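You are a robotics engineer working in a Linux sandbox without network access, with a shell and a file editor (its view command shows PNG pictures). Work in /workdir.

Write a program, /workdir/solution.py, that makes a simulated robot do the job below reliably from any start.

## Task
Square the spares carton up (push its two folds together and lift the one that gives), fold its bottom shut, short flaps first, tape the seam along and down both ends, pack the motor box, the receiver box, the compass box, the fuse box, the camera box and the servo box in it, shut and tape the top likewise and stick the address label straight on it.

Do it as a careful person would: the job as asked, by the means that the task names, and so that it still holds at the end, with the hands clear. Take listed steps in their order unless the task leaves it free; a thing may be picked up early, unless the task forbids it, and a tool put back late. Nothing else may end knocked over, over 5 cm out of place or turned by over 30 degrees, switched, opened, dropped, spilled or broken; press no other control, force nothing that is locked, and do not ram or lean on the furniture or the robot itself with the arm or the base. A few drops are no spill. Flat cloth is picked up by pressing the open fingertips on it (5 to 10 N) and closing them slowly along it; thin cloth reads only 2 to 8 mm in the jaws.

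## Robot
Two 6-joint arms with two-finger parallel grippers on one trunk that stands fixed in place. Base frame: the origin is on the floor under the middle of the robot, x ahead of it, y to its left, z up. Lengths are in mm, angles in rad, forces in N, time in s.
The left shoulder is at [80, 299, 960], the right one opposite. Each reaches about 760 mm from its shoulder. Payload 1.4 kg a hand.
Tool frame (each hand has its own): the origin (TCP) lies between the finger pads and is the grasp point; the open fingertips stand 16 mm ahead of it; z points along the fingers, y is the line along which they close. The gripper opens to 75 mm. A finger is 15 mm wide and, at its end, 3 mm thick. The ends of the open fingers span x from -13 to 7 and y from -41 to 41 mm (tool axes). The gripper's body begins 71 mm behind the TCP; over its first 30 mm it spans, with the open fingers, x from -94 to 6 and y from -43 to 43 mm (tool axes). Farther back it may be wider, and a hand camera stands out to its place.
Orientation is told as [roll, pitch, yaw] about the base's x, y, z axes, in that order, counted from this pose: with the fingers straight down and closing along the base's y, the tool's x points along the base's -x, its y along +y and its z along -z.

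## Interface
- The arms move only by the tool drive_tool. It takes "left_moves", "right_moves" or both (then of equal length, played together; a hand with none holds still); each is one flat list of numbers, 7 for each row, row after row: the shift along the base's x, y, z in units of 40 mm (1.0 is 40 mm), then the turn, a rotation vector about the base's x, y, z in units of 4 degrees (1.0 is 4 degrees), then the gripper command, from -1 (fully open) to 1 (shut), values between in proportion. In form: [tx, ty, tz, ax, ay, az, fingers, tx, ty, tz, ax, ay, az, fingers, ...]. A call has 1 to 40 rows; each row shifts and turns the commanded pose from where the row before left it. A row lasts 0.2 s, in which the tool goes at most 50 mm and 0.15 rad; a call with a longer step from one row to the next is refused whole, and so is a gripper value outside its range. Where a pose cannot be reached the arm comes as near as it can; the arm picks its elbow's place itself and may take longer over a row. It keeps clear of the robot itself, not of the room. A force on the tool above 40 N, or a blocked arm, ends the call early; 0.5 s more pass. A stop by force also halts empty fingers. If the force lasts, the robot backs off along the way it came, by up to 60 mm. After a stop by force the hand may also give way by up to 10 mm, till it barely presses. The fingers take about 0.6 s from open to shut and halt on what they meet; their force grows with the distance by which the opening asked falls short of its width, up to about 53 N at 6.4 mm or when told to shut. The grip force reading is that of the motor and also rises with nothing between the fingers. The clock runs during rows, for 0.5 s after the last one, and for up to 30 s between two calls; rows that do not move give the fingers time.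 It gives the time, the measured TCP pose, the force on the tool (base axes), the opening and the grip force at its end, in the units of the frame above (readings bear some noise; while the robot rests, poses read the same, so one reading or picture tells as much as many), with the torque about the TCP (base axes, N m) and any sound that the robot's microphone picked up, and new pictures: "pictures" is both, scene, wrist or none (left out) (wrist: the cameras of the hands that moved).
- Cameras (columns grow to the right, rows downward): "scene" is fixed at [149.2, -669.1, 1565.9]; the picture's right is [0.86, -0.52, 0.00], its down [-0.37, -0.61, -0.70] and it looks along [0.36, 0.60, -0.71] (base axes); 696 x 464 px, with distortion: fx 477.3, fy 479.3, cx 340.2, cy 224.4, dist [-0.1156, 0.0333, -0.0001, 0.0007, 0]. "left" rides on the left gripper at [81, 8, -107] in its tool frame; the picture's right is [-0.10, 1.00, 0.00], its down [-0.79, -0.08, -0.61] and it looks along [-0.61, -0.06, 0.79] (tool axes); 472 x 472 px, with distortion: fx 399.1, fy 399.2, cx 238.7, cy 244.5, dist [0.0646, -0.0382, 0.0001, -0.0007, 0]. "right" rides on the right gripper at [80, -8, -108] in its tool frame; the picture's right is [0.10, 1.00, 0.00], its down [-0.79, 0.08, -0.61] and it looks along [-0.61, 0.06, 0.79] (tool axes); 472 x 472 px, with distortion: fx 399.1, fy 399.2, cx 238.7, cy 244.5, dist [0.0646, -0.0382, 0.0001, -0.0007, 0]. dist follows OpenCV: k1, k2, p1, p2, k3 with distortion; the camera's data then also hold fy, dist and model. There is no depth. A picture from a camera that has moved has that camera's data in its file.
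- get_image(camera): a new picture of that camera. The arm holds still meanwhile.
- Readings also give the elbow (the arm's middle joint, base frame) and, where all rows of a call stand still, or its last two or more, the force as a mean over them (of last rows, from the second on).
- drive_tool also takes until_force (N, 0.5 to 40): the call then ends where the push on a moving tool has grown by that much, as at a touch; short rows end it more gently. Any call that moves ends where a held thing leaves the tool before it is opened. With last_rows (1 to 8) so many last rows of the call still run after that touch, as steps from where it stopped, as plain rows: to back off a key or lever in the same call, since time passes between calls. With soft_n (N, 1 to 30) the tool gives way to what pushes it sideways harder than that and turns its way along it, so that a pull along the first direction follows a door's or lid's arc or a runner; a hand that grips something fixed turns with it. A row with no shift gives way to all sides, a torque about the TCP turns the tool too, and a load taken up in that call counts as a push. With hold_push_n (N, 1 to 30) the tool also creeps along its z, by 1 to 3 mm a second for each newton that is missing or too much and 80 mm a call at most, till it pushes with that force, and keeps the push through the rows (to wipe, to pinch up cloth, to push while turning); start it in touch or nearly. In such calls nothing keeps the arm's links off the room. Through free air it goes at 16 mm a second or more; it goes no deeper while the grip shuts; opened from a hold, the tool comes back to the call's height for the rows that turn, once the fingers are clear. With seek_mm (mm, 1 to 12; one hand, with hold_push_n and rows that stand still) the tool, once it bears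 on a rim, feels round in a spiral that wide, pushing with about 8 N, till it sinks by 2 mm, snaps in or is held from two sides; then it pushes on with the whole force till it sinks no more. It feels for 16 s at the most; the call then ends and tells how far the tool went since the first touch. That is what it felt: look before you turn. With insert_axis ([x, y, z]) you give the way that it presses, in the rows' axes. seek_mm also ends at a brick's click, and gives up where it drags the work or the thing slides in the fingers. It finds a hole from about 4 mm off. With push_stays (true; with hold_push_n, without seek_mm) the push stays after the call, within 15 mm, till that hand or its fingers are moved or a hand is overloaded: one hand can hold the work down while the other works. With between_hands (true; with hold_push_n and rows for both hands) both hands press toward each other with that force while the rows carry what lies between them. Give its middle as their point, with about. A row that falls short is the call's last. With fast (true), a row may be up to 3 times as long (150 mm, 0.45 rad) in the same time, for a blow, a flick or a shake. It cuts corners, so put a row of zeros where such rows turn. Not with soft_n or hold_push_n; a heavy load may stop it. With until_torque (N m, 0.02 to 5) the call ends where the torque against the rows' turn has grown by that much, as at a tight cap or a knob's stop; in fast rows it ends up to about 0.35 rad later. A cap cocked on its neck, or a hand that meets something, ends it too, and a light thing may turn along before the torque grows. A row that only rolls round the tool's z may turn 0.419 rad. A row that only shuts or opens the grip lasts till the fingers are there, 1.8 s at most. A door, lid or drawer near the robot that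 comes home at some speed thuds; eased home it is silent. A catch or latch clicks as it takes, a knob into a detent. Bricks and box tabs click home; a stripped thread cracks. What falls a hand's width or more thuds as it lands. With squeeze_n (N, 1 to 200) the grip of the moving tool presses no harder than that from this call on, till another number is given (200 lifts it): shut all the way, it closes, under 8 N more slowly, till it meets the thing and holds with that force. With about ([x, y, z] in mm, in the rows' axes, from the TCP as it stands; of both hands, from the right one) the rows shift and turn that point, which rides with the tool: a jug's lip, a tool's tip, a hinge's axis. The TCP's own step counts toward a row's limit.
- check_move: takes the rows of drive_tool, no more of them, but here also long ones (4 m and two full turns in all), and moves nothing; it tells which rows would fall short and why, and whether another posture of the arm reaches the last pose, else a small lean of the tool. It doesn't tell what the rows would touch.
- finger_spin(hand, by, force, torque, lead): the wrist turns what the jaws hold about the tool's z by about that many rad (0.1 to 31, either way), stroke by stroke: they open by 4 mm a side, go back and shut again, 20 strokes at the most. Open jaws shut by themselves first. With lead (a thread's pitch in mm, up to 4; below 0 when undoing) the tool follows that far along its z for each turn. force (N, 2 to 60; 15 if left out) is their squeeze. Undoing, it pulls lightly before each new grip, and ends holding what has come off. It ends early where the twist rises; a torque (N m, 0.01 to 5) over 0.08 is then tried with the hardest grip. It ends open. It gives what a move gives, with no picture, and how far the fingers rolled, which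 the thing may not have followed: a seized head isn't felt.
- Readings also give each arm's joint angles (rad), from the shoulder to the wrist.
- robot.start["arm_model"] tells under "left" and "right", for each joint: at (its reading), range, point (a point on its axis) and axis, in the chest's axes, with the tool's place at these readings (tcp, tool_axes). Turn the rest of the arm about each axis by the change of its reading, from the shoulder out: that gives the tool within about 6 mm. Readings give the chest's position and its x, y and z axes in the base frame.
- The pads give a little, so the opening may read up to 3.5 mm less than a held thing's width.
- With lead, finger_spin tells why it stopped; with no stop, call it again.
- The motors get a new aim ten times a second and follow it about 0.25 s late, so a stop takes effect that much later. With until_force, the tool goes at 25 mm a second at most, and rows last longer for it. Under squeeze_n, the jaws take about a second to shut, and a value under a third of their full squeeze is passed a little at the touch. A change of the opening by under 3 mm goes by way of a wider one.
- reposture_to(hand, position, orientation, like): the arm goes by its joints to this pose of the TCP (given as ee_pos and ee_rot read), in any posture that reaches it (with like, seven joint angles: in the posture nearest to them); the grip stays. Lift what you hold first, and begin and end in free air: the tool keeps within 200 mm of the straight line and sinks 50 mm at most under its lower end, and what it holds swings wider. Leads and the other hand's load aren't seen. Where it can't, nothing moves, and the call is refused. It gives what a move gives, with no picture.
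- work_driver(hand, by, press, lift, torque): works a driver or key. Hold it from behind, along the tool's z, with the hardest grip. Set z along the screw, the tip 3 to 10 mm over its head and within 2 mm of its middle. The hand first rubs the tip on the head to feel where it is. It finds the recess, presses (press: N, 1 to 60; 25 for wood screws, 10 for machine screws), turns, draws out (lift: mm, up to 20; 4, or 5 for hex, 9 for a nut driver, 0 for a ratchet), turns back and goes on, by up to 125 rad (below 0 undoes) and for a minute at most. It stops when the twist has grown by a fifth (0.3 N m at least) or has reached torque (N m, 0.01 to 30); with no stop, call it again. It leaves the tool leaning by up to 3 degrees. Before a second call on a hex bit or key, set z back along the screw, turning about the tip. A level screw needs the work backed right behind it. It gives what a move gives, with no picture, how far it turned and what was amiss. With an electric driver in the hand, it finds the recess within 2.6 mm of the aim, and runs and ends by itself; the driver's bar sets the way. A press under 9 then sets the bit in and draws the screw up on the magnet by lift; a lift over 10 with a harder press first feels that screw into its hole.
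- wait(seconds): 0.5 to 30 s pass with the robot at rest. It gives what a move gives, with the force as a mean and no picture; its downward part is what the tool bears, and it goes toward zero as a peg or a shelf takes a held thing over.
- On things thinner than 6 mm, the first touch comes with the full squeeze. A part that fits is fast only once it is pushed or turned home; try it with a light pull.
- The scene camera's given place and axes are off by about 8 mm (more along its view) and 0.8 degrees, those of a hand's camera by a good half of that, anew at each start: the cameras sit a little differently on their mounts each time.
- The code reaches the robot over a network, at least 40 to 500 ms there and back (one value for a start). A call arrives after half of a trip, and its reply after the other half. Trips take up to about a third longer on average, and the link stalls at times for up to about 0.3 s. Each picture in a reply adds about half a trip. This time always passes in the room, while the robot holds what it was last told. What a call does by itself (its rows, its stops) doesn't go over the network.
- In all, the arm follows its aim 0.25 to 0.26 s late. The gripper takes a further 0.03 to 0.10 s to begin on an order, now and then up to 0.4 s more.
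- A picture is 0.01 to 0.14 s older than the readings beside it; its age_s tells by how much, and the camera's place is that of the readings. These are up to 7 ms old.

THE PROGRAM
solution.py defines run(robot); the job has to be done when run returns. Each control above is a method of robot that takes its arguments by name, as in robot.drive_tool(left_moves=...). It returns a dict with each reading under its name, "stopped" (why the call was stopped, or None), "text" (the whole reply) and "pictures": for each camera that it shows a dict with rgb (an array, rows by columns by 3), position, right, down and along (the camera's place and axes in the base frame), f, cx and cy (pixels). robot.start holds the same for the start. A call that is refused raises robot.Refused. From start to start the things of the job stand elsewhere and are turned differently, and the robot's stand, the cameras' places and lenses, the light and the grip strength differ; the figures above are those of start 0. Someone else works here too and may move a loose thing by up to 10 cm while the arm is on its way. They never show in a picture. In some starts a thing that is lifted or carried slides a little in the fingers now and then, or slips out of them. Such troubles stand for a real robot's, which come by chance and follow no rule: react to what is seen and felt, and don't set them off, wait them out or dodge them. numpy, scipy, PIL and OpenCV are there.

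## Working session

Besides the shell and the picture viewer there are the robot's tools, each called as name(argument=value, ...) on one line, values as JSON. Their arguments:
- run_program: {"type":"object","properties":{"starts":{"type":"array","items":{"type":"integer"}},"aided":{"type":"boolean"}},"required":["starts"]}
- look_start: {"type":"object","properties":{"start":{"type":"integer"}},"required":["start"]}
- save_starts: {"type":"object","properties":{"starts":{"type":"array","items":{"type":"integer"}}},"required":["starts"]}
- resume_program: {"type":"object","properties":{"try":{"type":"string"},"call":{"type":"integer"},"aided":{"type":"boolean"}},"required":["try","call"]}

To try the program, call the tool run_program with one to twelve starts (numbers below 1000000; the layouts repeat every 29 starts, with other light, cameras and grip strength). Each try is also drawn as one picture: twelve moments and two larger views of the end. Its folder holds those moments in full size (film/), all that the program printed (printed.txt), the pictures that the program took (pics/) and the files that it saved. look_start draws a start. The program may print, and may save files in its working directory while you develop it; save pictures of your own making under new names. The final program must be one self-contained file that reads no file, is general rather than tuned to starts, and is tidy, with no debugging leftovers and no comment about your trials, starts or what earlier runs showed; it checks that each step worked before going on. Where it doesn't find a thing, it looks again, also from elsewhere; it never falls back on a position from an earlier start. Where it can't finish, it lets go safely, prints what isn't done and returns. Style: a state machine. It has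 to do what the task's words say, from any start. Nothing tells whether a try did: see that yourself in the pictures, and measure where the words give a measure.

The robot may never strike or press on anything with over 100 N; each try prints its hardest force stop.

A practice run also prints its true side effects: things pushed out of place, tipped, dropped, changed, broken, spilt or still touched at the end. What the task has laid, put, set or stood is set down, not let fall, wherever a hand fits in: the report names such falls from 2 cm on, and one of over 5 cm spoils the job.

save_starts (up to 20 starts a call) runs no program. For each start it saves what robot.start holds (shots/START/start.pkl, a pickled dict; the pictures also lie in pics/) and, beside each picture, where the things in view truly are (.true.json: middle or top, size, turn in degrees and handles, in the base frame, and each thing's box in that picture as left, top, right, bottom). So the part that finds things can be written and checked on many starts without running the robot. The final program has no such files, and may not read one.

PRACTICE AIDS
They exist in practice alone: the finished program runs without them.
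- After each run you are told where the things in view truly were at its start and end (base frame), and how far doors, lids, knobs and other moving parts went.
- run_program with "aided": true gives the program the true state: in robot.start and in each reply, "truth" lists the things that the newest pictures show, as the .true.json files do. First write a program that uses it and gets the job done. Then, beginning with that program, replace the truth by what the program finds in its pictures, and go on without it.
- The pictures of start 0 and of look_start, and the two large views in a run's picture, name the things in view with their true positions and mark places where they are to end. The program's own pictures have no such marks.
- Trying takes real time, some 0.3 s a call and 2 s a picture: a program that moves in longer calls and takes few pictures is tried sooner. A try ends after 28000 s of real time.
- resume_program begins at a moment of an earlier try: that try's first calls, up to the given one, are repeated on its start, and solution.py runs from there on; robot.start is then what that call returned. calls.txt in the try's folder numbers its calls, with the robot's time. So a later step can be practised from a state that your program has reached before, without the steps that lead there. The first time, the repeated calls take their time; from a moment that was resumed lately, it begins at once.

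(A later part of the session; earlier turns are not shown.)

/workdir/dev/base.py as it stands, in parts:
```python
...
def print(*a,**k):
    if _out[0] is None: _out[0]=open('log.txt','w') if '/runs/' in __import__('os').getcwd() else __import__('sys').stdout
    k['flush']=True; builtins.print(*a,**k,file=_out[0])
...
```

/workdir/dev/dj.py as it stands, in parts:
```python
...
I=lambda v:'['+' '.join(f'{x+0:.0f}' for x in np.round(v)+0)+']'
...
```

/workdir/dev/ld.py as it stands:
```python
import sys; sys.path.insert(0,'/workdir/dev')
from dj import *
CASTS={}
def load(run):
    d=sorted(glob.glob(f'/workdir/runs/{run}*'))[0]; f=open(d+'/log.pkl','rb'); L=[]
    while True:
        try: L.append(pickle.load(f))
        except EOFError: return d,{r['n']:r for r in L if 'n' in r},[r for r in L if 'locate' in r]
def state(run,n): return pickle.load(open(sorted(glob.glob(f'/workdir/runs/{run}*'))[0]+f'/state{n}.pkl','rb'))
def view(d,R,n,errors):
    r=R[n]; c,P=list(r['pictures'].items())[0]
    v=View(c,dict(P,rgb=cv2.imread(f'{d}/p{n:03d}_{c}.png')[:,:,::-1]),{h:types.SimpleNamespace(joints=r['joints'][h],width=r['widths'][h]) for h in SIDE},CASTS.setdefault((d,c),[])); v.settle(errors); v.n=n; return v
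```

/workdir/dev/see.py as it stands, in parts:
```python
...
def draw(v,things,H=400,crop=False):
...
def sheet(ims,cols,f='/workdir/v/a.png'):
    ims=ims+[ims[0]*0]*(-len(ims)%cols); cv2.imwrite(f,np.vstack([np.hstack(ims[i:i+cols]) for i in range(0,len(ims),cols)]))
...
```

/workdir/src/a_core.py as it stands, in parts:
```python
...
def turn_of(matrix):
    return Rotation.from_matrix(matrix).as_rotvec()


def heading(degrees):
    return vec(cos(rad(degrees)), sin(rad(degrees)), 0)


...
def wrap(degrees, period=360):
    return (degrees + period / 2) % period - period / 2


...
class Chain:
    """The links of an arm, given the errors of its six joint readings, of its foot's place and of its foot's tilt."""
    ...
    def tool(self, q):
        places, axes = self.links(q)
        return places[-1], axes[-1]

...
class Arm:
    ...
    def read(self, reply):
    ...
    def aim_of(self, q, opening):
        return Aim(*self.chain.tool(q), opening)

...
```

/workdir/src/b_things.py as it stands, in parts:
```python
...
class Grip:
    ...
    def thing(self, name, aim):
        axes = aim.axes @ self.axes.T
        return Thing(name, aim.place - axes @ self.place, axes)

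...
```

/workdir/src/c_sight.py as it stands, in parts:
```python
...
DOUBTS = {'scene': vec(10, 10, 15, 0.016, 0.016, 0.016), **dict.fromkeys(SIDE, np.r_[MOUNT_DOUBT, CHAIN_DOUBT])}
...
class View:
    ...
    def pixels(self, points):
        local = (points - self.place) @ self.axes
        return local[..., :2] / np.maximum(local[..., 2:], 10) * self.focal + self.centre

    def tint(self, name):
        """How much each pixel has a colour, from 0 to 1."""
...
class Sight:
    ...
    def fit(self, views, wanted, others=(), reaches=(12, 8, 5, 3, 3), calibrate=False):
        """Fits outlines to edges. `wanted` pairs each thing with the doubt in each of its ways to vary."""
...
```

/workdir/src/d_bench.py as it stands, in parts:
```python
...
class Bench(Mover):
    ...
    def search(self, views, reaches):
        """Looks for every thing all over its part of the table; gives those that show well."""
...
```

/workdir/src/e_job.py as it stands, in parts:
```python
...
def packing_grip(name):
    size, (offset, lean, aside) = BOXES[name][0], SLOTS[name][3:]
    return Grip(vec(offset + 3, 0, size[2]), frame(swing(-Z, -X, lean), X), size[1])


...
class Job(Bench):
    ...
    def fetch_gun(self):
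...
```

View /workdir/v/a.png

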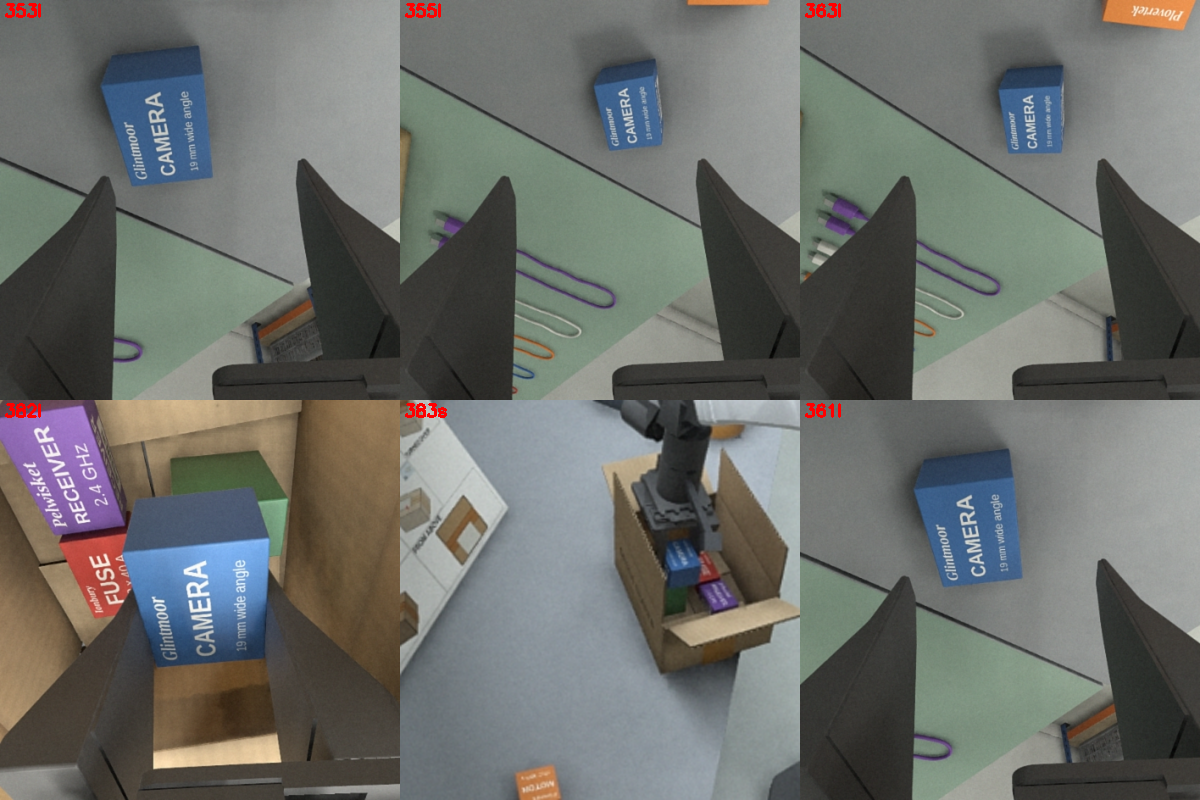

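```bash
cd /workdir && python3 - <<'E'
import sys; sys.path.insert(0,'dev')
from ld import *
d,R,L=load('051_start12'); S=state('051_start12',350)
for c in DOUBTS: CASTS[d,c]=list(S['casts'][c]); print(c,np.median(S['casts'][c][:12],0))
v=view(d,R,353,S['sight'].errors)
for p in [(150,130),(200,75),(235,190),(100,130),(180,40),(300,100)]: print(p,v.hue[p[::-1]].round(),v.saturation[p[::-1]].round(2),v.value[p[::-1]].round(2),v.tint('blue')[p[::-1]].round(2))
v=view(d,R,383,S['sight'].errors); im=cv2.imread(d+'/p383_scene.png'); a=S['arms']['left']; c=S['things']['carton']; top,seam,far=c.lid(); B=np.array([seam,far,Z])
for n in (381,384,385,386,387,388):
    A=a.aim_of(R[n+1]['joints']['left'],44); print(n,'tcp',I(B@(A.place-top)),'z',(B@A.axes[:,2]).round(2),'x',(B@A.axes[:,0]).round(2),'F',I(B@R[n]['left_ft_force']),'T(tool)',(A.axes.T@R[n]['left_torque']).round(2))
print(c.flaps, [(t['name'][14:],t['now']) for t in R[383]['truth'] if 'top flap' in t['name']])
p=v.pixels(top+50*Z).astype(int); cv2.imwrite('v/a.png',cv2.resize(im[p[1]-90:p[1]+70,p[0]-80:p[0]+80],(800,800),interpolation=cv2.INTER_CUBIC))
E
```

```text
scene [0.96 1.01 1.03]
left [1.   1.02 0.97]
right [0.99 1.01 1.  ]
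(150, 130) 215.0 0.57 1.08 1.0
(200, 75) 216.0 0.48 0.71 0.91
(235, 190) 215.0 0.55 1.13 1.0
(100, 130) 229.0 0.04 0.76 0.0
(180, 40) 221.0 0.05 0.72 0.0
(300, 100) 226.0 0.04 1.04 0.0
381 tcp [3 23 -5] z [-0.08  0.07 -0.99] x [ 1.    0.01 -0.08] F [0 0 -1] T(tool) [-0.04  0.01 -0.03]
384 tcp [-6 26 -15] z [-0.12  0.08 -0.99] x [ 0.99  0.01 -0.12] F [-1 2 8] T(tool) [ 0.17  0.12 -0.03]
385 tcp [-7 27 -17] z [-0.12  0.08 -0.99] x [ 0.99  0.01 -0.12] F [-1 -1 12] T(tool) [ 0.2   0.12 -0.04]
386 tcp [-10 27 -19] z [-0.13  0.08 -0.99] x [ 0.99  0.   -0.13] F [2 -2 14] T(tool) [0.22 0.12 0.  ]
387 tcp [-28 28 -29] z [-0.19  0.09 -0.98] x [ 0.98  0.01 -0.19] F [-1 -2 12] T(tool) [ 0.18  0.13 -0.03]
388 tcp [-35 27 -33] z [-0.21  0.09 -0.97] x [ 0.98  0.02 -0.21] F [-4 -3 11] T(tool) [ 0.17  0.18 -0.11]
[ 89.94  90.    90.    90.     0.7  -60.3    1.54 -58.37] [('front top flap', 0.3), ('back top flap', 1.1)]
```

View /workdir/v/a.png

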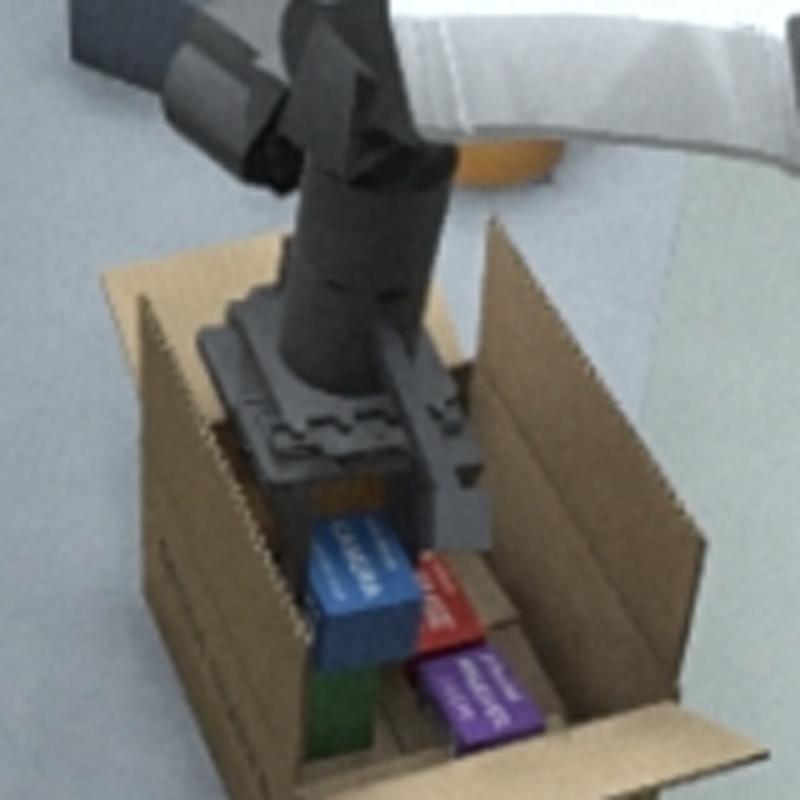

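```bash
cd /workdir && cat > dev/pk.py <<'E'
"""true places of packed boxes in the carton's frame"""
import sys,re; sys.path.insert(0,'/workdir/dev')
from ld import *
for d in sorted(sum([glob.glob(f'/workdir/runs/{p}*') for p in sys.argv[1:]],[])):
    txt=open(d+'/log.txt').read(); ns=[int(x) for x in re.findall(r'== pack #(\d+)',txt)]
    if not ns: continue
    f=open(d+'/log.pkl','rb'); R={}
    while True:
        try: r=pickle.load(f)
        except EOFError: break
        if 'n' in r: R[r['n']]=r
    last={}; T={}; out={}
    for n in range(ns[0],ns[-1]+34):
        if n not in R or not R[n].get('truth'): continue
        T.update({t['name']:t for t in R[n]['truth']})
        c=T.get('spares carton inside')
        if not c: continue
        D=c['yaw']+(90 if c['size'][0]<c['size'][1] else 0); D=125+wrap(D-125,180); B=np.array([heading(D),heading(D-90),Z])
        for t in R[n]['truth']:
            if t['name'].endswith(' box'):
                p=B@(vec(*t['centre'])-vec(*c['centre'][:2],743)); p[2]=t['foot_top_z'][0]-743; v=np.r_[p,wrap(t['yaw']-D,90),t['tilt']]; k=t['name'][:4]
                if abs(p[0])<110 and abs(p[1])<80 and (k not in last or abs(v-last[k]).max()>3) and not (R[n]['left_grip_force']>5 and norm(vec(*R[n]['left_ee_pos'])-t['centre'])<45): last[k]=v; out.setdefault(k,[]).append(f'#{n}{I(v)}')
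    builtins.print(os.path.basename(d),*[k+' '.join(v) for k,v in out.items()],sep=' | ')
E
python3 dev/pk.py 051
```

```text
Traceback (most recent call last):
  File "/workdir/dev/pk.py", line 21, in <module>
    p=B@(vec(*t['centre'])-vec(*c['centre'][:2],743)); p[2]=t['foot_top_z'][0]-743; v=np.r_[p,wrap(t['yaw']-D,90),t['tilt']]; k=t['name'][:4]
                                ~^^^^^^^^^^
KeyError: 'centre'
```

```bash
cd /workdir && python3 - <<'E'
import sys; sys.path.insert(0,'dev')
from ld import *
d,R,L=load('051_start12')
for t in R[383]['truth']:
    if t['name'] in('spares carton inside','spares carton'): print({k:v for k,v in t.items() if k!='box'})
E
sed -i "s/c=T.get('spares carton inside')/c=truths(T.values()).get('carton')/; s/D=c\['yaw'\].*; D=125+wrap(D-125,180)/D=125+wrap(c.seam-125,180)/; s/vec(\*c\['centre'\]\[:2\],743)/vec(*c.place[:2],743)/" dev/pk.py; python3 dev/pk.py 051
```

```text
{'name': 'spares carton', 'centre': [505.0, 95.0, 792.0], 'size': [220.0, 101.0, 4.0], 'yaw': -58.0, 'tilt': 90, 'foot_top_z': [742.0, 843.0]}
{'name': 'spares carton inside', 'top': [435.0, 52.0, 748.0], 'size': [208.0, 148.0], 'yaw': -58.0}Traceback (most recent call last):
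  File "/workdir/dev/pk.py", line 22, in <module>
    if abs(p[0])<110 and abs(p[1])<80 and (k not in last or abs(v-last[k]).max()>3) and not (R[n]['left_grip_force']>5 and norm(vec(*R[n]['left_ee_pos'])-t['centre'])<45): last[k]=v; out.setdefault(k,[]).append(f'#{n}{I(v)}')
                                                                                             ~~~~^^^^^^^^^^^^^^^^^^^
KeyError: 'left_grip_force'
```

```bash
cd /workdir && sed -i "s/        if n not in R or not R\[n\].get('truth'): continue/        if n in R and 'left_ee_pos' in R[n]: Q=R[n]\n        if n not in R or not R[n].get('truth'): continue/; s/R\[n\]\['left_grip_force'\]/Q['left_grip_force']/; s/R\[n\]\['left_ee_pos'\])/Q['left_ee_pos'])/" dev/pk.py; python3 dev/pk.py 051
```

```text
051_start10 | serv#357[35 26 4 -1 0] | comp#401[-27 26 1 0 7] #510[-24 27 1 -1 7] | rece#423[36 -32 4 0 0] #502[35 -32 2 -1 5] | fuse#460[-26 -33 1 -1 6] | came#482[1 27 32 0 0] | moto#502[0 -31 28 0 2]
051_start12 | serv#267[22 27 1 -1 13] #283[10 26 1 -4 63] #284[13 27 1 -3 70] #288[8 27 1 0 90] #307[5 29 1 5 90] #308[5 31 1 2 90] #310[5 36 1 4 90] #311[5 36 1 0 90] #384[5 36 1 16 90] #385[5 36 0 -1 91] #387[-5 36 0 -3 107] #388[-8 36 0 -3 114] #389[52 40 4 -4 0] #393[56 17 0 -40 90] #404[38 19 4 15 0] #405[37 42 4 4 0] #406[17 43 4 4 0] #412[14 44 4 4 0] #415[20 43 4 3 0] #418[19 51 4 6 0] #421[13 43 4 7 0] | comp#288[-32 27 6 -1 2] #387[-43 26 4 -3 0] #388[-47 26 4 -3 0] #389[-35 26 1 -4 38] #399[-72 28 0 16 90] #400[-76 63 4 21 0] #404[-72 47 4 14 0] #405[-77 48 4 3 0] #406[-99 49 4 3 0] #412[-103 51 4 3 0] #415[-96 49 4 2 0] #418[-98 62 4 6 0] #421[-102 53 4 6 0] | rece#310[24 -34 1 1 8] #389[27 -35 1 1 6] #393[39 41 48 -44 90] #404[-3 -19 1 16 5] #405[4 -3 1 5 5] #406[-20 -2 1 4 5] #412[-24 -1 1 4 5] #415[-17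 -2 1 3 5] #418[-20 8 1 6 5] #421[-24 0 1 6 5] | fuse#332[-33 -32 5 1 0] #404[-61 -3 4 15 0] #405[-56 0 4 4 0] #406[-78 2 4 5 0] #412[-83 3 4 5 0] #415[-75 2 4 4 0] #418[-78 14 4 7 0] #421[-82 6 4 7 0] | came#389[-4 21 12 -4 38] #393[27 76 0 8 90] #404[-24 34 0 15 46] #405[-27 45 0 4 46] #406[-33 46 0 11 90] #407[-33 46 0 7 90] #412[-38 46 0 4 90] #415[-31 46 0 3 90] #418[-32 56 0 12 90] #421[-37 47 0 9 90]
051_start17 | serv#354[25 26 1 -1 6] | comp#376[-30 25 5 -1 0] #465[-31 28 4 -1 0] | rece#396[30 -33 4 0 0] #467[30 -31 2 0 4] | fuse#416[-28 -33 1 -1 7] | came#437[1 25 32 0 0] #465[-1 29 32 -1 0] | moto#459[0 -31 28 0 2]
051_start22 | serv#341[25 25 1 0 6] #402[28 25 3 1 2] | comp#405[-27 27 4 1 0] | rece#425[31 -33 4 -1 0] | fuse#447[-26 -33 2 -1 4] | came#483[1 28 32 0 0] | moto#505[4 -32 28 0 1]
051_start5 | serv#270[24 26 0 -1 6] #288[31 27 4 -1 0] #289[30 27 0 0 7] #379[30 28 4 0 1] | comp#291[-27 25 3 0 2] #379[-26 27 0 0 7] | rece#310[31 -32 4 0 0] | fuse#330[-25 -32 1 0 6] | came#350[3 27 32 0 0] #379[4 30 31 0 1] | moto#372[1 -31 28 0 2]
051_start8 | serv#347[22 26 1 -1 11] #389[24 26 1 -1 6] | comp#369[-34 25 6 -1 2] | rece#389[26 -33 1 0 7] | fuse#408[-32 -34 3 -1 4] | came#446[-1 26 32 -1 0] #466[-2 32 32 -1 1] | moto#466[-1 -32 27 0 3]
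```

```bash
cd /workdir && dev/ll 051_start10 330 372 150 | grep -v "^ #33[0-5]"; dev/ll 051_start22 343 352 130; python3 - <<'E'
import sys; sys.path.insert(0,'dev')
from ld import *
d,R,L=load('051_start10'); S=state('051_start10',359); c=S['things']['carton']; top,seam,far=c.lid(); B=np.array([seam,far,Z]); p,Q=S['shift_']
for n in range(344,359):
    for t in R[n].get('truth') or []:
        if t['name']=='servo box': print(n,I(B@(Q@t['centre']+p-top)),t['tilt'],end='; ')
        if t['name']=='spares carton inside': print('in',I(B@(Q@t['top']+p-top)),end='; ')
E
```

```text
--- 051_start10
== spread_flaps #331 t=621
== pack #336 t=634
 see338 carton[441 43 793] D123 sh89 fl[90 90 90 90 1 -62 1 -57] d[1 1 1]+0 true sh88 fl[. . . 92 1 -62 1 -58] sup0.97/249
 see344 servo[496 520 754] y-101 d[2 4 0]-0 sup1.00/69
 #345 L[499 523 741] e[2 3 1] F[1 0 0] w75 lt=-58 rt=-62 
 #346 L[498 522 738] e[2 2 -2] F[1 1 1] w48 lt=-58 rt=-62 
 #347 L[495 519 798] e[-1 0 -7] F[-1 -1 0] w48 lt=-58 rt=-62 
 hold#349 servo [-2 0 -3] [0 0 0] d[2 3 1] sup1.00/63
 #351 L[449 78 778] e[0 -1 -1] F[2 -1 0] w48 
 hold#353 servo [10 0 4] [0 9 0] d[5 -8 -5] sup0.70/54
 #354 L[447 84 755] e[0 0 0] F[0 0 0] w48 
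 #355 L[446 84 747] e[0 0 0] F[1 -1 0] w48 
 #356 L[446 84 746] e[0 0 -1] F[-2 1 0] w48 
 #357 L[446 84 745] e[-1 0 -2] F[-1 1 0] w56 
 #358 L[447 78 930] e[-1 -2 0] F[4 -1 2] w56 lt=-58 rt=-62 
== pack #359 t=668
 see362 compass[557 343 754] y-161 d[5 5 0]-1 sup1.00/61
 #363 L[557 344 740] e[0 1 0] F[1 0 1] w75 lt=-58 
 #364 L[556 344 736] e[-1 1 -4] F[0 0 0] lt=-58 
 #365 L[556 344 736] e[-1 1 -4] F[-1 0 0] w14 lt=-58 
 #366 L[556 343 805] e[3 1 0] F[1 1 -2] w14 lt=-58 
!! TROUBLE the compass is not squarely in the jaws
 #370 L[550 340 846] e[3 0 -2] F[-2 1 0] w14 lt=-58 
 #371 L[548 339 850] e[1 -1 3] F[1 1 1] w14 lt=-58 
 #372 L[547 339 849] e[0 -1 1] F[1 0 0] w14 lt=-58 
--- 051_start22
== pack #343 t=684
 see346 compass[610 324 754] y-9 d[4 -1 0]+0 sup1.00/62
 #347 L[619 321 749] e[9 -3 9] F[-1 -1 1] w75 lt=-57 
 #348 L[615 321 743] e[5 -3 3] F[0 -1 0] lt=-57 
 #349 L[615 321 743] e[5 -3 3] F[0 0 -1] w14 lt=-57 
 #350 L[603 321 803] e[3 -4 1] F[3 0 0] w14 lt=-57 
!! TROUBLE the compass is not squarely in the jaws
344 [365 305 -89] 0; 345 [365 305 -89] 0; 346 [365 306 -89] 0; 347 [365 302 -29] 2; 348 [365 302 -29] 2; in [2 -1 -95]; 349 [365 302 -29] 2; in [2 -1 -95]; 350 [34 24 102] 9; in [2 -1 -95]; 351 [30 25 -47] 4; in [2 -1 -95]; 352 [30 25 -47] 4; in [2 -1 -95]; 353 [30 25 -47] 4; in [2 -1 -95]; 354 [34 24 -71] 4; in [2 -1 -95]; 355 [34 24 -79] 4; in [2 -1 -95]; 356 [35 25 -80] 4; in [2 -1 -95]; 357 [35 25 -82] 0; in [2 -1 -95]; 358 [35 25 -82] 0; 
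```

```bash
cd /workdir && python3 - <<'E'
import sys; sys.path.insert(0,'dev')
from ld import *
from see import draw,sheet
d,R,L=load('051_start12'); S=state('051_start12',350); ims=[]
for c in DOUBTS: CASTS[d,c]=list(S['casts'][c])
for n in (353,355):
    l=[l for l in L if l['locate'][0]==n][0]; V=[view(d,R,k,l['errors']) for k in l['locate']]; g=l['guesses'][0]
    f,=S['sight'].fit(V,[(g,ON_TABLE)],[t for k,t in l['things'].items() if k!='camera'],(24,16,12,8,5,3,3)); print(g.place,g.axes.round(2).ravel(),f.support,f.count,f.thing.place)
    ims+=[draw(v,[f.thing],440) for v in V]
d,R,L=load('051_start10'); S=state('051_start10',359)
for c in DOUBTS: CASTS[d,c]=list(S['casts'][c])
v=view(d,R,352,S['sight'].errors); g=packing_grip('servo'); g=replace(g,place=g.place+(-2,0,-3)).thing('servo',S['arms']['left'].aim_of(R[352]['joints']['left'],0))
ims+=[draw(v,[g],440),cv2.resize(cv2.cvtColor(np.uint8(v.tint('green')*255),cv2.COLOR_GRAY2BGR),(440,440)),draw(view(d,R,353,S['sight'].errors),[g],440,True)]
sheet(ims,3)
for p in [(230,60),(230,100),(230,150),(200,250)]: print(p,v.hue[p[::-1]].round(),v.saturation[p[::-1]].round(2),v.value[p[::-1]].round(2))
E
```

```text
[536.83 523.29 740.  ] [ 0.67  0.75  0.   -0.75  0.67  0.    0.    0.    1.  ] 0.25396825396825395 63 [537.62 526.7  740.  ]
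[536.83 523.29 740.  ] [ 0.67  0.75  0.   -0.75  0.67  0.    0.    0.    1.  ] 0.30158730158730157 63 [542.04 525.99 740.  ]
(230, 60) 36.0 0.33 1.8
(230, 100) 86.0 0.34 1.06
(230, 150) 136.0 0.25 2.21
(200, 250) 138.0 0.39 1.55
```

View /workdir/v/a.png

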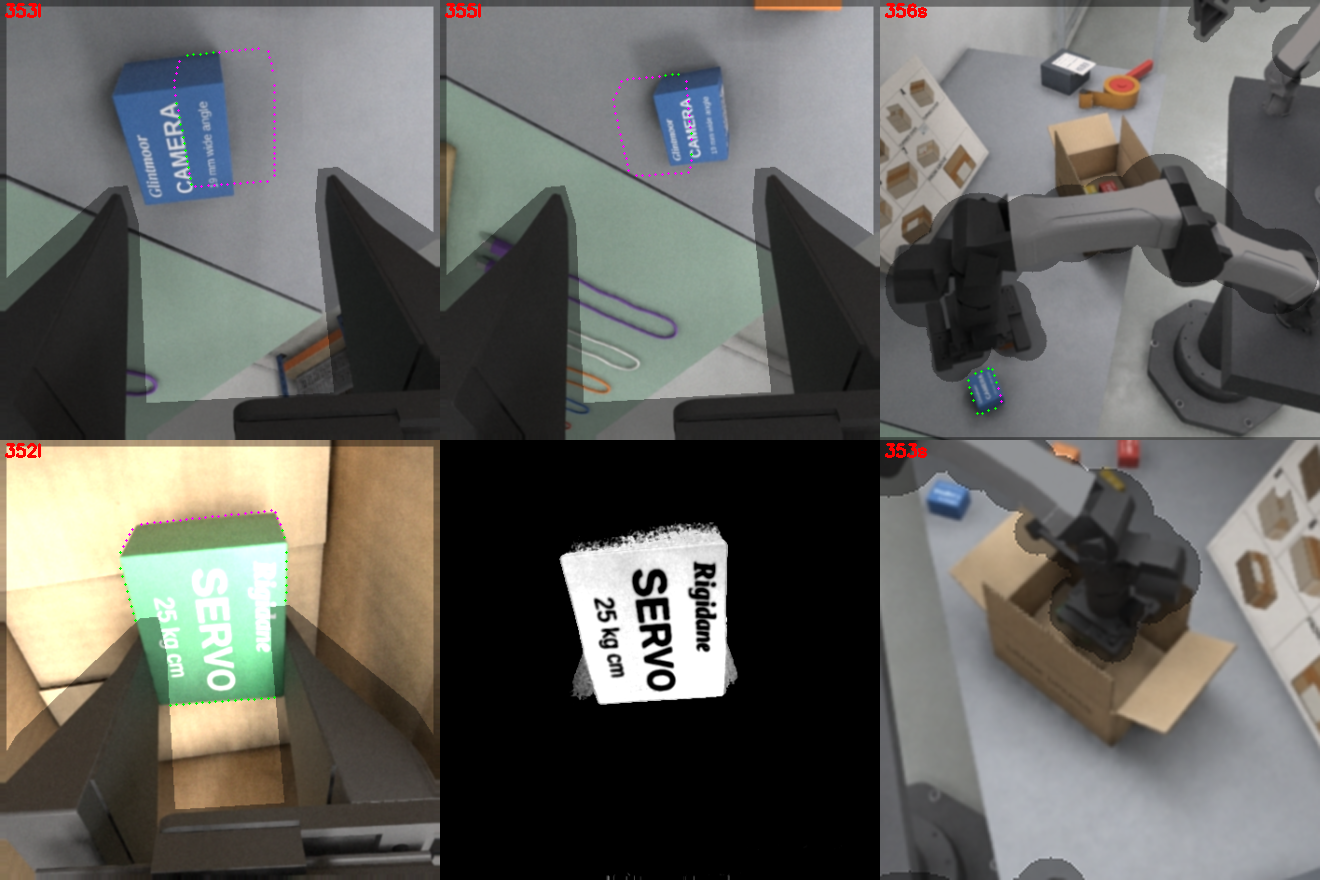

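```bash
cd /workdir && python3 - <<'E'
import sys; sys.path.insert(0,'dev')
from ld import *
d,R,L=load('051_start12'); S=state('051_start12',350); E=S['sight'].errors
print(np.degrees(E['left'][6:12]))
for n in (344,353,355,358,361,363,366,369,372):
    v=view(d,R,n,E); q=R[n]['joints']['left']; P,A=Chain('left').tool(q); m=max(k for k in R if k<=n and 'left_ee_pos' in R[k])
    print(n,I(np.degrees(v.joints)),I(np.degrees(q)),I(P+A@MOUNTS['left'][0]-v.given[0]),I(np.degrees(turn_of(A@MOUNTS['left'][1]@v.given[1].T))),R[n]['pictures']['left'].get('age_s'),R[m]['clock'],R[n].get('clock'))
E
```

```text
[ 0.13  0.93  0.4   3.88  1.08 -2.34]
344 [21 34 104 -3 13 -13] [21 34 103 -3 13 -13] [0 0 1] [0 0 0] 0.102 581.2 None
353 [28 65 34 77 4 -102] [28 65 34 77 4 -102] [1 -1 1] [0 0 0] 0.078 592.6 None
355 [24 51 47 72 4 -97] [24 51 47 72 4 -97] [0 1 1] [0 0 0] 0.082 593.9 None
358 [17 16 120 8 10 69] [17 16 120 8 10 69] [0 0 1] [0 0 0] 0.088 599.8 None
361 [28 66 33 77 4 -101] [28 66 33 77 4 -101] [1 -1 1] [0 0 0] 0.094 605.6 None
363 [21 51 48 71 9 -105] [21 51 48 71 9 -105] [0 0 -1] [0 0 0] 0.107 606.9 None
366 [18 35 79 46 14 -103] [18 34 79 47 14 -103] [0 1 2] [0 0 0] 0.095 608.9 None
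369 [26 46 57 63 1 -73] [26 46 57 63 1 -73] [0 0 -1] [0 0 0] 0.09 611.4 None
372 [28 63 39 74 4 -101] [28 63 39 74 4 -101] [0 -1 -2] [0 0 0] 0.093 613.5 None
```

```bash
cd /workdir && python3 - <<'E'
import sys; sys.path.insert(0,'dev')
from ld import *
from see import draw,sheet
d,R,L=load('051_start12'); S=state('051_start12',350); E=S['sight'].errors; ims=[]
for c in DOUBTS: CASTS[d,c]=list(S['casts'][c])
for n in (353,355,361,366,369,372):
    l=[l for l in L if l['locate'][0]==n][0]; v=view(d,R,n,E); ims.append(draw(v,[l['true']],400)); print(n,I(l['true'].place),I(l['guesses'][0].place),I(v.pixels(l['true'].middle)),I(v.place))
sheet(ims,3)
E
sed -n 352,374p runs/051_start12/calls.txt | cut -c1-120
```

```text
353 [539 524 740] [537 523 740] [245 122] [593 455 939]
355 [539 524 740] [537 523 740] [239 135] [578 405 998]
361 [539 524 740] [540 524 740] [250 127] [594 453 936]
366 [539 524 740] [540 524 740] [263 135] [566 363 977]
369 [539 524 740] [540 524 740] [256 134] [525 397 997]
372 [539 524 740] [540 525 740] [240 122] [589 454 935]
352 592.6 s drive_tool
353 592.6 s get_image
354 593.9 s drive_tool
355 593.9 s get_image
356 594.1 s get_image
357 599.8 s drive_tool
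358 599.8 s get_image
359 600.0 s get_image
360 605.6 s drive_tool
361 605.6 s get_image
362 606.9 s drive_tool
363 607.0 s get_image
364 607.1 s get_image
365 608.9 s drive_tool
366 609.0 s get_image
367 609.1 s get_image
368 611.4 s drive_tool
369 611.4 s get_image
370 611.6 s get_image
371 613.5 s drive_tool
372 613.6 s get_image
373 615.7 s drive_tool
374 619.3 s drive_tool
```

View /workdir/v/a.png

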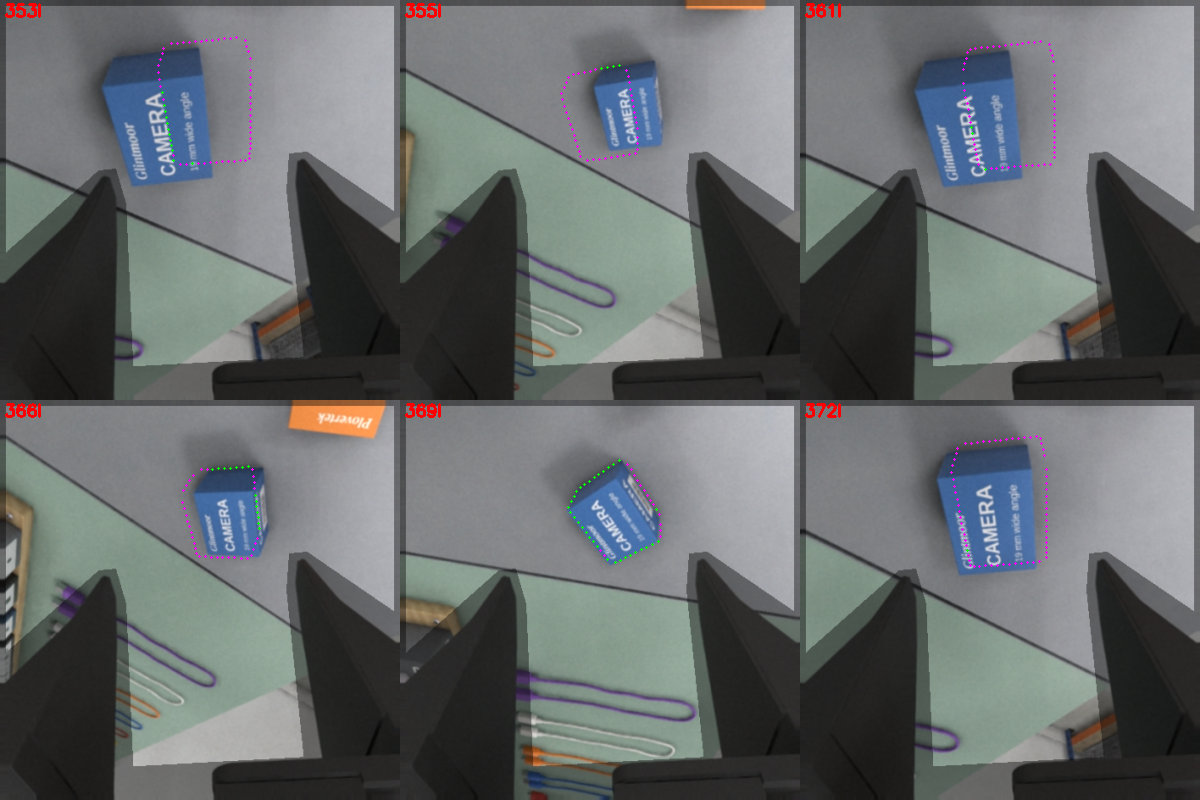

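```bash
cd /workdir && dev/ll 051_start22 112 200 190; dev/ll 051_start22 624 660 200
```

```text
--- 051_start22
== stand_carton #112 t=209
 see114 carton[442 -27 871] D124 sh89 fl[1 0 -1 -1 1 1 -2 -1] d[3 -1 0]-0 true sh89 fl[. 0 . 0 0 0 0 0] sup0.91/206
== fold_short_flaps #118 t=220
 #121 L[362 94 982] e[1 0 0] F[1 0 -1] 
 #122 L[408 25 879] e[-1 2 -1] F[0 0 2] R[480 -79 881] e[4 -2 1] F[-3 1 2] lb=129 rb=128 
 #123 L[383 62 858] e[0 2 4] F[1 -1 0] lb=172 rb=129 
 #124 L[398 35 868] e[-11 12 -13] F[1 -2 0] lb=146 rb=129 
 #125 R[503 -113 855] e[2 1 1] F[-3 2 2] lb=147 rb=172 
 #126 R[483 -85 874] e[7 -9 -6] F[-1 0 1] lb=147 rb=137 
 #127 L[397 46 978] e[3 1 1] F[-1 0 0] R[492 -98 975] e[2 0 -2] F[1 0 0] lb=101 rb=102 
== fold_long_flaps #128 t=249
 see130 carton[440 -30 871] D123 sh93 fl[1 0 0 -1 0 92 -1 92] d[1 0 0]+0 true sh93 fl[. 0 . 0 0 102 0 101] sup0.96/232
 #136 L[362 88 866] e[-4 1 -5] F[0 2 0] w65 R[515 -145 872] e[2 -2 0] F[-1 0 0] lb=101 rb=102 
 #137 L[366 86 871] e[0 0 -1] F[0 0 -1] w65 R[512 -143 872] e[-1 -1 1] F[0 0 0] lb=101 rb=102 
 #138 L[383 67 881] e[6 -2 10] F[-6 8 -1] w65 R[498 -124 868] e[-4 0 -3] F[5 -6 0] lb=95 rb=95 
 #139 L[378 64 892] e[7 -2 9] F[-4 6 0] w65 R[503 -120 880] e[-4 -2 -3] F[4 -5 -1] lb=95 rb=95 
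 #140 L[372 61 883] e[7 -3 10] F[-4 6 1] w65 R[510 -114 869] e[-3 -2 -3] F[3 -7 -2] lb=95 rb=95 
 #141 L[358 81 880] e[7 0 7] F[1 0 0] w65 R[525 -131 870] e[-1 -2 -2] F[-4 2 0] lb=95 rb=95 
 see143 carton[437 -28 872] D130 sh91 fl[0 1 0 0 0 92 0 92] d[1 -2 0]+0 true sh91 fl[. 0 1 0 0 95 0 95] sup0.96/298
 #149 L[500 50 986] e[-2 -1 0] F[0 0 0] R[371 -104 988] e[-2 2 2] F[-1 0 -1] lb=95 rb=95 
 #150 L[501 50 990] e[0 0 3] F[0 1 0] R[372 -105 988] e[0 1 2] F[0 0 0] lb=95 rb=95 
 #151 L[449 14 921] e[9 16 -3] F[0 2 4] R[428 -62 913] e[-5 -8 -11] F[-2 -1 7] bb=21 lb=95 rb=95 
!! TROUBLE a long flap does not go down
 #155 L[453 24 979] e[6 4 8] F[0 0 -1] bb=20 lb=95 rb=95 
 #156 L[450 22 977] e[3 2 5] F[0 0 1] bb=20 lb=95 rb=95 
 #157 L[446 20 973] e[-1 0 1] F[0 1 1] bb=20 lb=95 rb=95 
 #158 R[422 -70 964] e[2 0 5] F[2 1 1] bb=20 fb=53 lb=95 rb=95 
 #159 R[421 -72 964] e[1 -2 5] F[1 -1 -1] bb=20 fb=52 lb=95 rb=95 
 #160 R[422 -71 964] e[2 -1 5] F[-1 -1 1] bb=20 fb=52 lb=95 rb=95 
== fold_long_flaps #163 t=315
 see165 NONE carton[310 -190 871] D126 sh91 fl[-1 nan 2 nan 14 95 49 94] sup0.11/218
 see165 NONE carton[314 -183 871] D126 sh91 fl[0 nan 1 0 18 95 49 94] sup0.64/287
 see170 carton[315 -183 872] D126 sh91 fl[0 1 1 1 18 92 49 92] d[1 -1 0]+0 true sh91 fl[0 . 1 0 18 95 49 94] sup0.98/286
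 #181 L[232 -69 869] e[-1 1 -2] F[0 0 0] w64 R[392 -291 869] e[-2 1 -2] F[1 0 0] bb=18 fb=49 lb=94 rb=95 
 #182 L[233 -72 872] e[0 -1 1] F[0 1 0] w64 R[392 -291 872] e[-1 1 0] F[-1 0 0] bb=18 fb=49 lb=94 rb=95 
 #183 L[249 -90 877] e[3 -3 5] F[-5 6 0] w64 R[380 -272 877] e[-1 3 6] F[4 -7 0] bb=18 fb=49 lb=94 rb=95 
 #184 L[307 -16 884] e[1 -3 2] F[-5 4 0] w64 R[447 -190 885] e[0 4 2] F[2 -4 0] bb=18 fb=49 lb=94 rb=95 
 #185 L[365 59 875] e[0 -5 3] F[-6 4 0] w64 R[511 -109 879] e[-1 3 7] F[3 -5 0] bb=18 fb=49 lb=94 rb=95 
 #186 L[351 77 876] e[0 -4 3] F[1 0 0] w64 R[529 -128 876] e[2 1 3] F[-4 0 0] bb=18 fb=49 lb=94 rb=95 
 see188 carton[440 -24 872] D132 sh92 fl[0 1 0 0 19 92 49 92] d[0 0 1]+0 true sh92 fl[. 1 1 0 18 95 49 94] sup0.93/298
 #194 L[488 40 987] e[0 1 -1] F[-1 1 0] R[415 -67 976] e[-2 0 0] F[2 0 0] bb=18 fb=49 lb=94 rb=95 
 #195 R[415 -67 976] e[-1 -1 0] F[0 0 -1] bb=18 fb=49 lb=94 rb=95 
 #196 L[477 26 989] e[1 -2 4] F[-1 0 -1] R[432 -51 920] e[-4 -2 -4] F[-1 -1 6] bb=20 lb=94 rb=95 
 #197 L[450 -2 930] e[5 -2 6] F[-1 1 3] R[443 -45 931] e[6 5 6] F[0 1 1] bb=84 fb=84 lb=94 rb=95 !! stopped in row 17 (right hand): the arm was blocked; the commanded pose is now the measure
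!! TROUBLE a move ended early: stopped in row 17 (right hand): the arm was blocked; the commanded pose is now the measured one
--- 051_start22
== peel_label #626 t=1156
 see628 feeder[346 -426 815] y8 d[1 -2 0]+0 sup0.82/159
 #631 R[282 -431 834] e[0 0 2] F[0 0 1] w28 lt=94 
 #632 R[283 -431 831] e[1 0 0] F[0 0 -1] w28 lt=94 
 #633 R[299 -429 813] e[-1 2 -2] F[0 0 1] w28 lt=94 
 #634 R[309 -428 833] e[9 3 18] F[0 -1 0] lt=94 !! stopped in row 2 (right hand): the force on the tool passed its limit at 40 N (the readings are from after the stop); the commanded pose is now the m
!! TROUBLE a move ended early: stopped in row 2 (right hand): the force on the tool passed its limit at 40 N (the readings are from after the stop); the commanded pose is now the measured one
== end #637 t=1168
```

```bash
cd /workdir && python3 - <<'E'
import sys,re; sys.path.insert(0,'dev')
from dj import *
for f in sorted(glob.glob('runs/05[01]*/log.txt')):
    txt=open(f).read()
    for m in re.finditer(r'== fold_long_flaps #(\d+)((?:(?!==).|\n)*?)== fetch_gun.*\n see.*?carton\[(.*?)\] D(\d+) .*true sh\d+ fl\[(.*?)\]',txt):
        body=m.group(2); sees=re.findall(r'carton\[(.*?)\] D(\d+) sh\d+ fl\[(.*?)\]',body); lines=[l for l in body.split('\n') if l.startswith('  #')]
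        if not sees: continue
        c0=vec(*sees[-1][0].split()); c1=vec(*m.group(3).split()); D=float(m.group(4)); B=np.array([heading(D),heading(D-90),Z])
        l=lines[-4]; g=lambda k,l=l:vec(*re.search(k+r'\[(.*?)\]',l).group(1).split())
        print(f[5:16],m.group(1),'from',sees[-1][2].split()[4::2],'z',c1[2],'slid',I(B@(c1-c0))[:-3],'dD',D-float(sees[-1][1]),'L',I(B@(g(' L')-c1)),'R',I(B@(g(' R')-c1)),'hold',I(B@(g(' L',lines[-2])-c1)),re.search(r'w\d+',lines[-2]).group(0),m.group(5).split()[4::2])
E
```

```text
050_start1/ 137 from ['0', '0'] z 871.0 slid [3 -12  dD 0.0 L [14 25 51] R [-19 -7 57] hold [16 18 48] w34 ['90', '88']
051_start10 134 from ['0', '1'] z 871.0 slid [1 4 dD 3.0 L [17 19 51] R [-15 -24 49] hold [21 0 48] w48 ['90', '90']
051_start10 211 from ['53', '48'] z 869.0 slid [4 -2  dD 2.0 L [26 17 53] R [-18 -21 51] hold [30 0 49] w40 ['91', '90']
051_start12 128 from ['0', '0'] z 871.0 slid [0 5 dD 4.0 L [21 7 50] R [-13 -25 49] hold [23 -12 47] w38 ['90', '91']
051_start17 128 from ['-2', '-2'] z 871.0 slid [0 -10  dD 2.0 L [21 28 50] R [-15 -8 58] hold [21 23 49] w44 ['90', '89']
051_start17 200 from ['88', '88'] z 870.0 slid [-3 3  dD 0.0 L [29 18 51] R [-11 -28 51] hold [30 -5 47] w47 ['90', '90']
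051_start17 471 from ['0', '0'] z 793.0 slid [1 -3  dD 2.0 L [30 16 50] R [-21 -19 49] hold [32 -6 46] w38 ['90', '90']
051_start2/ 178 from ['-2', '-2'] z 871.0 slid [-3 -10 dD 6.0 L [23 24 50] R [-16 -6 61] hold [25 22 48] w37 ['90', '85']
051_start2/ 251 from ['50', '48'] z 871.0 slid [4 -6 dD 2.0 L [26 22 49] R [-14 -20 50] hold [30 1 45] w41 ['90', '90']
051_start22 208 from ['46', '52'] z 870.0 slid [4 -11  dD 3.0 L [24 30 53] R [-21 -12 51] hold [27 10 48] w42 ['90', '90']
051_start22 518 from ['1', '0'] z 793.0 slid [0 -8 dD 5.0 L [27 24 51] R [-23 -16 49] hold [31 2 46] w39 ['90', '90']
051_start3/ 144 from ['-2', '-2'] z 871.0 slid [1 3  dD 2.0 L [19 14 52] R [-13 -24 49] hold [23 -7 47] w44 ['91', '91']
051_start3/ 205 from ['88', '87'] z 870.0 slid [-3 1  dD -1.0 L [27 21 51] R [-13 -28 50] hold [28 -2 47] w49 ['91', '91']
051_start3/ 266 from ['89', '87'] z 870.0 slid [-3 2  dD -1.0 L [31 19 52] R [-12 -25 50] hold [32 -3 48] w47 ['91', '91']
051_start3/ 328 from ['89', '90'] z 871.0 slid [-2 1 dD 0.0 L [30 19 51] R [-13 -27 49] hold [31 -4 47] w45 ['91', '91']
051_start5/ 134 from ['0', '0'] z 870.0 slid [2 -8  dD 11.0 L [13 21 52] R [-15 -9 60] hold [21 23 49] w37 ['90', '90']
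051_start5/ 385 from ['0', '1'] z 791.0 slid [1 6  dD 14.0 L [24 21 51] R [-21 -20 65] hold [24 24 49] w44 ['90', '82']
051_start6/ 136 from ['0', '0'] z 871.0 slid [-1 1 dD 1.0 L [23 11 50] R [-15 -22 48] hold [23 -6 48] w38 ['91', '91']
051_start6/ 196 from ['89', '90'] z 870.0 slid [-2 2  dD -1.0 L [29 20 52] R [-14 -28 50] hold [31 -3 49] w49 ['91', '91']
051_start6/ 258 from ['90', '90'] z 871.0 slid [-1 1 dD -1.0 L [28 17 51] R [-15 -26 49] hold [28 -4 48] w44 ['91', '91']
051_start6/ 320 from ['90', '90'] z 871.0 slid [-2 2 dD -1.0 L [28 17 51] R [-13 -30 49] hold [31 -5 48] w46 ['91', '91']
051_start8/ 168 from ['-1', '0'] z 871.0 slid [0 4 dD 5.0 L [19 9 50] R [-19 -24 49] hold [23 -9 47] w38 ['91', '91']
051_start8/ 229 from ['89', '90'] z 870.0 slid [-3 2  dD 0.0 L [31 17 51] R [-10 -29 50] hold [34 -4 47] w45 ['91', '91']
051_start8/ 479 from ['-1', '0'] z 793.0 slid [1 -4 dD 4.0 L [27 19 49] R [-26 -13 58] hold [27 19 46] w38 ['90', '89']
051_start9/ 131 from ['0', '0'] z 870.0 slid [0 6  dD 6.0 L [18 12 52] R [-14 -27 52] hold [23 -6 49] w42 ['90', '90']
051_start9/ 209 from ['53', '52'] z 870.0 slid [3 0  dD 1.0 L [24 17 51] R [-15 -27 52] hold [28 -3 48] w42 ['90', '90']
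```

```bash
cd /workdir && for a in "051_start17 136 141" "051_start2 204 210" "051_start5 140 147" "051_start5 404 410" "051_start8 500 505" "051_start12 136 141"; do dev/ll $a 170 | grep -v "see\|==" | tail -5; done
```

```text
 #137 L[517 46 983] e[0 0 -3] F[0 0 -1] R[366 -93 984] e[-1 1 -2] F[0 -1 -1] lb=104 rb=104 
 #138 L[444 4 921] e[-6 4 -3] F[-2 1 4] R[437 -47 929] e[2 1 5] F[1 1 4] fb=83 lb=104 rb=104 
 #139 L[459 21 923] e[9 21 -1] F[2 3 4] w43 fb=82 lb=96 rb=97 
 #140 L[440 1 920] e[13 11 -5] F[5 -2 13] w44 lb=96 rb=97 
 #141 R[395 -75 970] e[2 1 6] F[1 1 0] lb=96 rb=97 
 hold#206 gun [-1 0 1] [0 0 0] d[-1 -4 4] sup0.88/138
 #207 R[556 -353 782] e[3 -1 15] F[-2 -1 9] w22 fb=84 ft=6 lb=96 rb=98 
 #208 R[555 -353 780] e[2 -1 13] F[-3 2 7] w22 fb=84 ft=6 lb=96 rb=98 
 #209 R[563 -358 782] e[10 -6 15] F[-1 -1 6] w75 fb=84 ft=6 lb=96 rb=98 
 #210 R[549 -358 832] e[0 -2 1] F[0 1 -1] w75 fb=84 ft=6 lb=96 rb=98 
 #143 L[512 45 985] e[0 -1 -1] F[-1 0 0] lb=104 rb=104 
 #144 L[438 -4 922] e[-9 -4 -2] F[-1 1 6] R[438 -45 930] e[4 4 6] F[2 0 6] fb=83 lb=96 rb=98 
 #145 L[455 20 922] e[8 19 -2] F[2 4 4] w36 fb=80 lb=96 rb=96 
 #146 L[434 3 919] e[10 16 -5] F[2 2 15] w37 lb=96 rb=96 
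 #147 R[394 -79 964] e[1 -1 1] F[1 0 0] lb=96 rb=96 
 #406 L[503 53 908] e[-1 -1 1] F[4 0 0] R[375 -104 906] e[-2 1 -2] F[0 0 1] lt=95 rt=96 
 #407 L[437 10 842] e[-5 6 -3] F[-2 2 8] R[449 -50 856] e[10 5 10] F[2 2 6] bt=77 lt=95 rt=96 
 #408 L[450 33 842] e[8 29 -3] F[2 5 6] w44 bt=76 lt=95 rt=96 
 #409 L[439 13 840] e[13 26 -6] F[4 3 18] w44 bt=82 lt=95 rt=96 
 #410 R[403 -88 884] e[2 -1 -2] F[1 0 0] bt=82 lt=95 rt=96 
 #501 R[374 -102 908] e[0 1 0] F[-1 0 0] lt=95 rt=96 
 #502 L[430 7 842] e[-10 1 -4] F[-2 1 8] R[442 -54 851] e[6 -1 5] F[1 2 4] bt=83 lt=95 rt=96 
 #503 L[442 22 843] e[2 16 -3] F[0 3 6] w38 bt=82 lt=95 rt=96 
 #504 L[430 7 839] e[9 20 -7] F[3 2 17] w38 lt=95 rt=96 
 #505 R[401 -85 891] e[4 0 5] F[2 2 -1] lt=95 rt=96 
 #137 L[510 43 983] e[0 -1 -3] F[0 0 0] R[364 -99 984] e[-1 0 -2] F[-1 0 0] lb=104 rb=105 
 #138 L[433 -4 921] e[-10 -1 -3] F[-3 0 4] R[430 -51 920] e[-1 2 -4] F[1 1 4] lb=103 rb=104 
 #139 L[438 -2 921] e[-6 1 -3] F[-2 0 5] w38 lb=103 rb=103 
 #140 L[417 -15 918] e[-4 1 -6] F[2 -2 16] w38 lb=103 rb=103 
 #141 R[389 -79 963] e[-1 2 -1] F[0 0 1] lb=103 rb=103 
```

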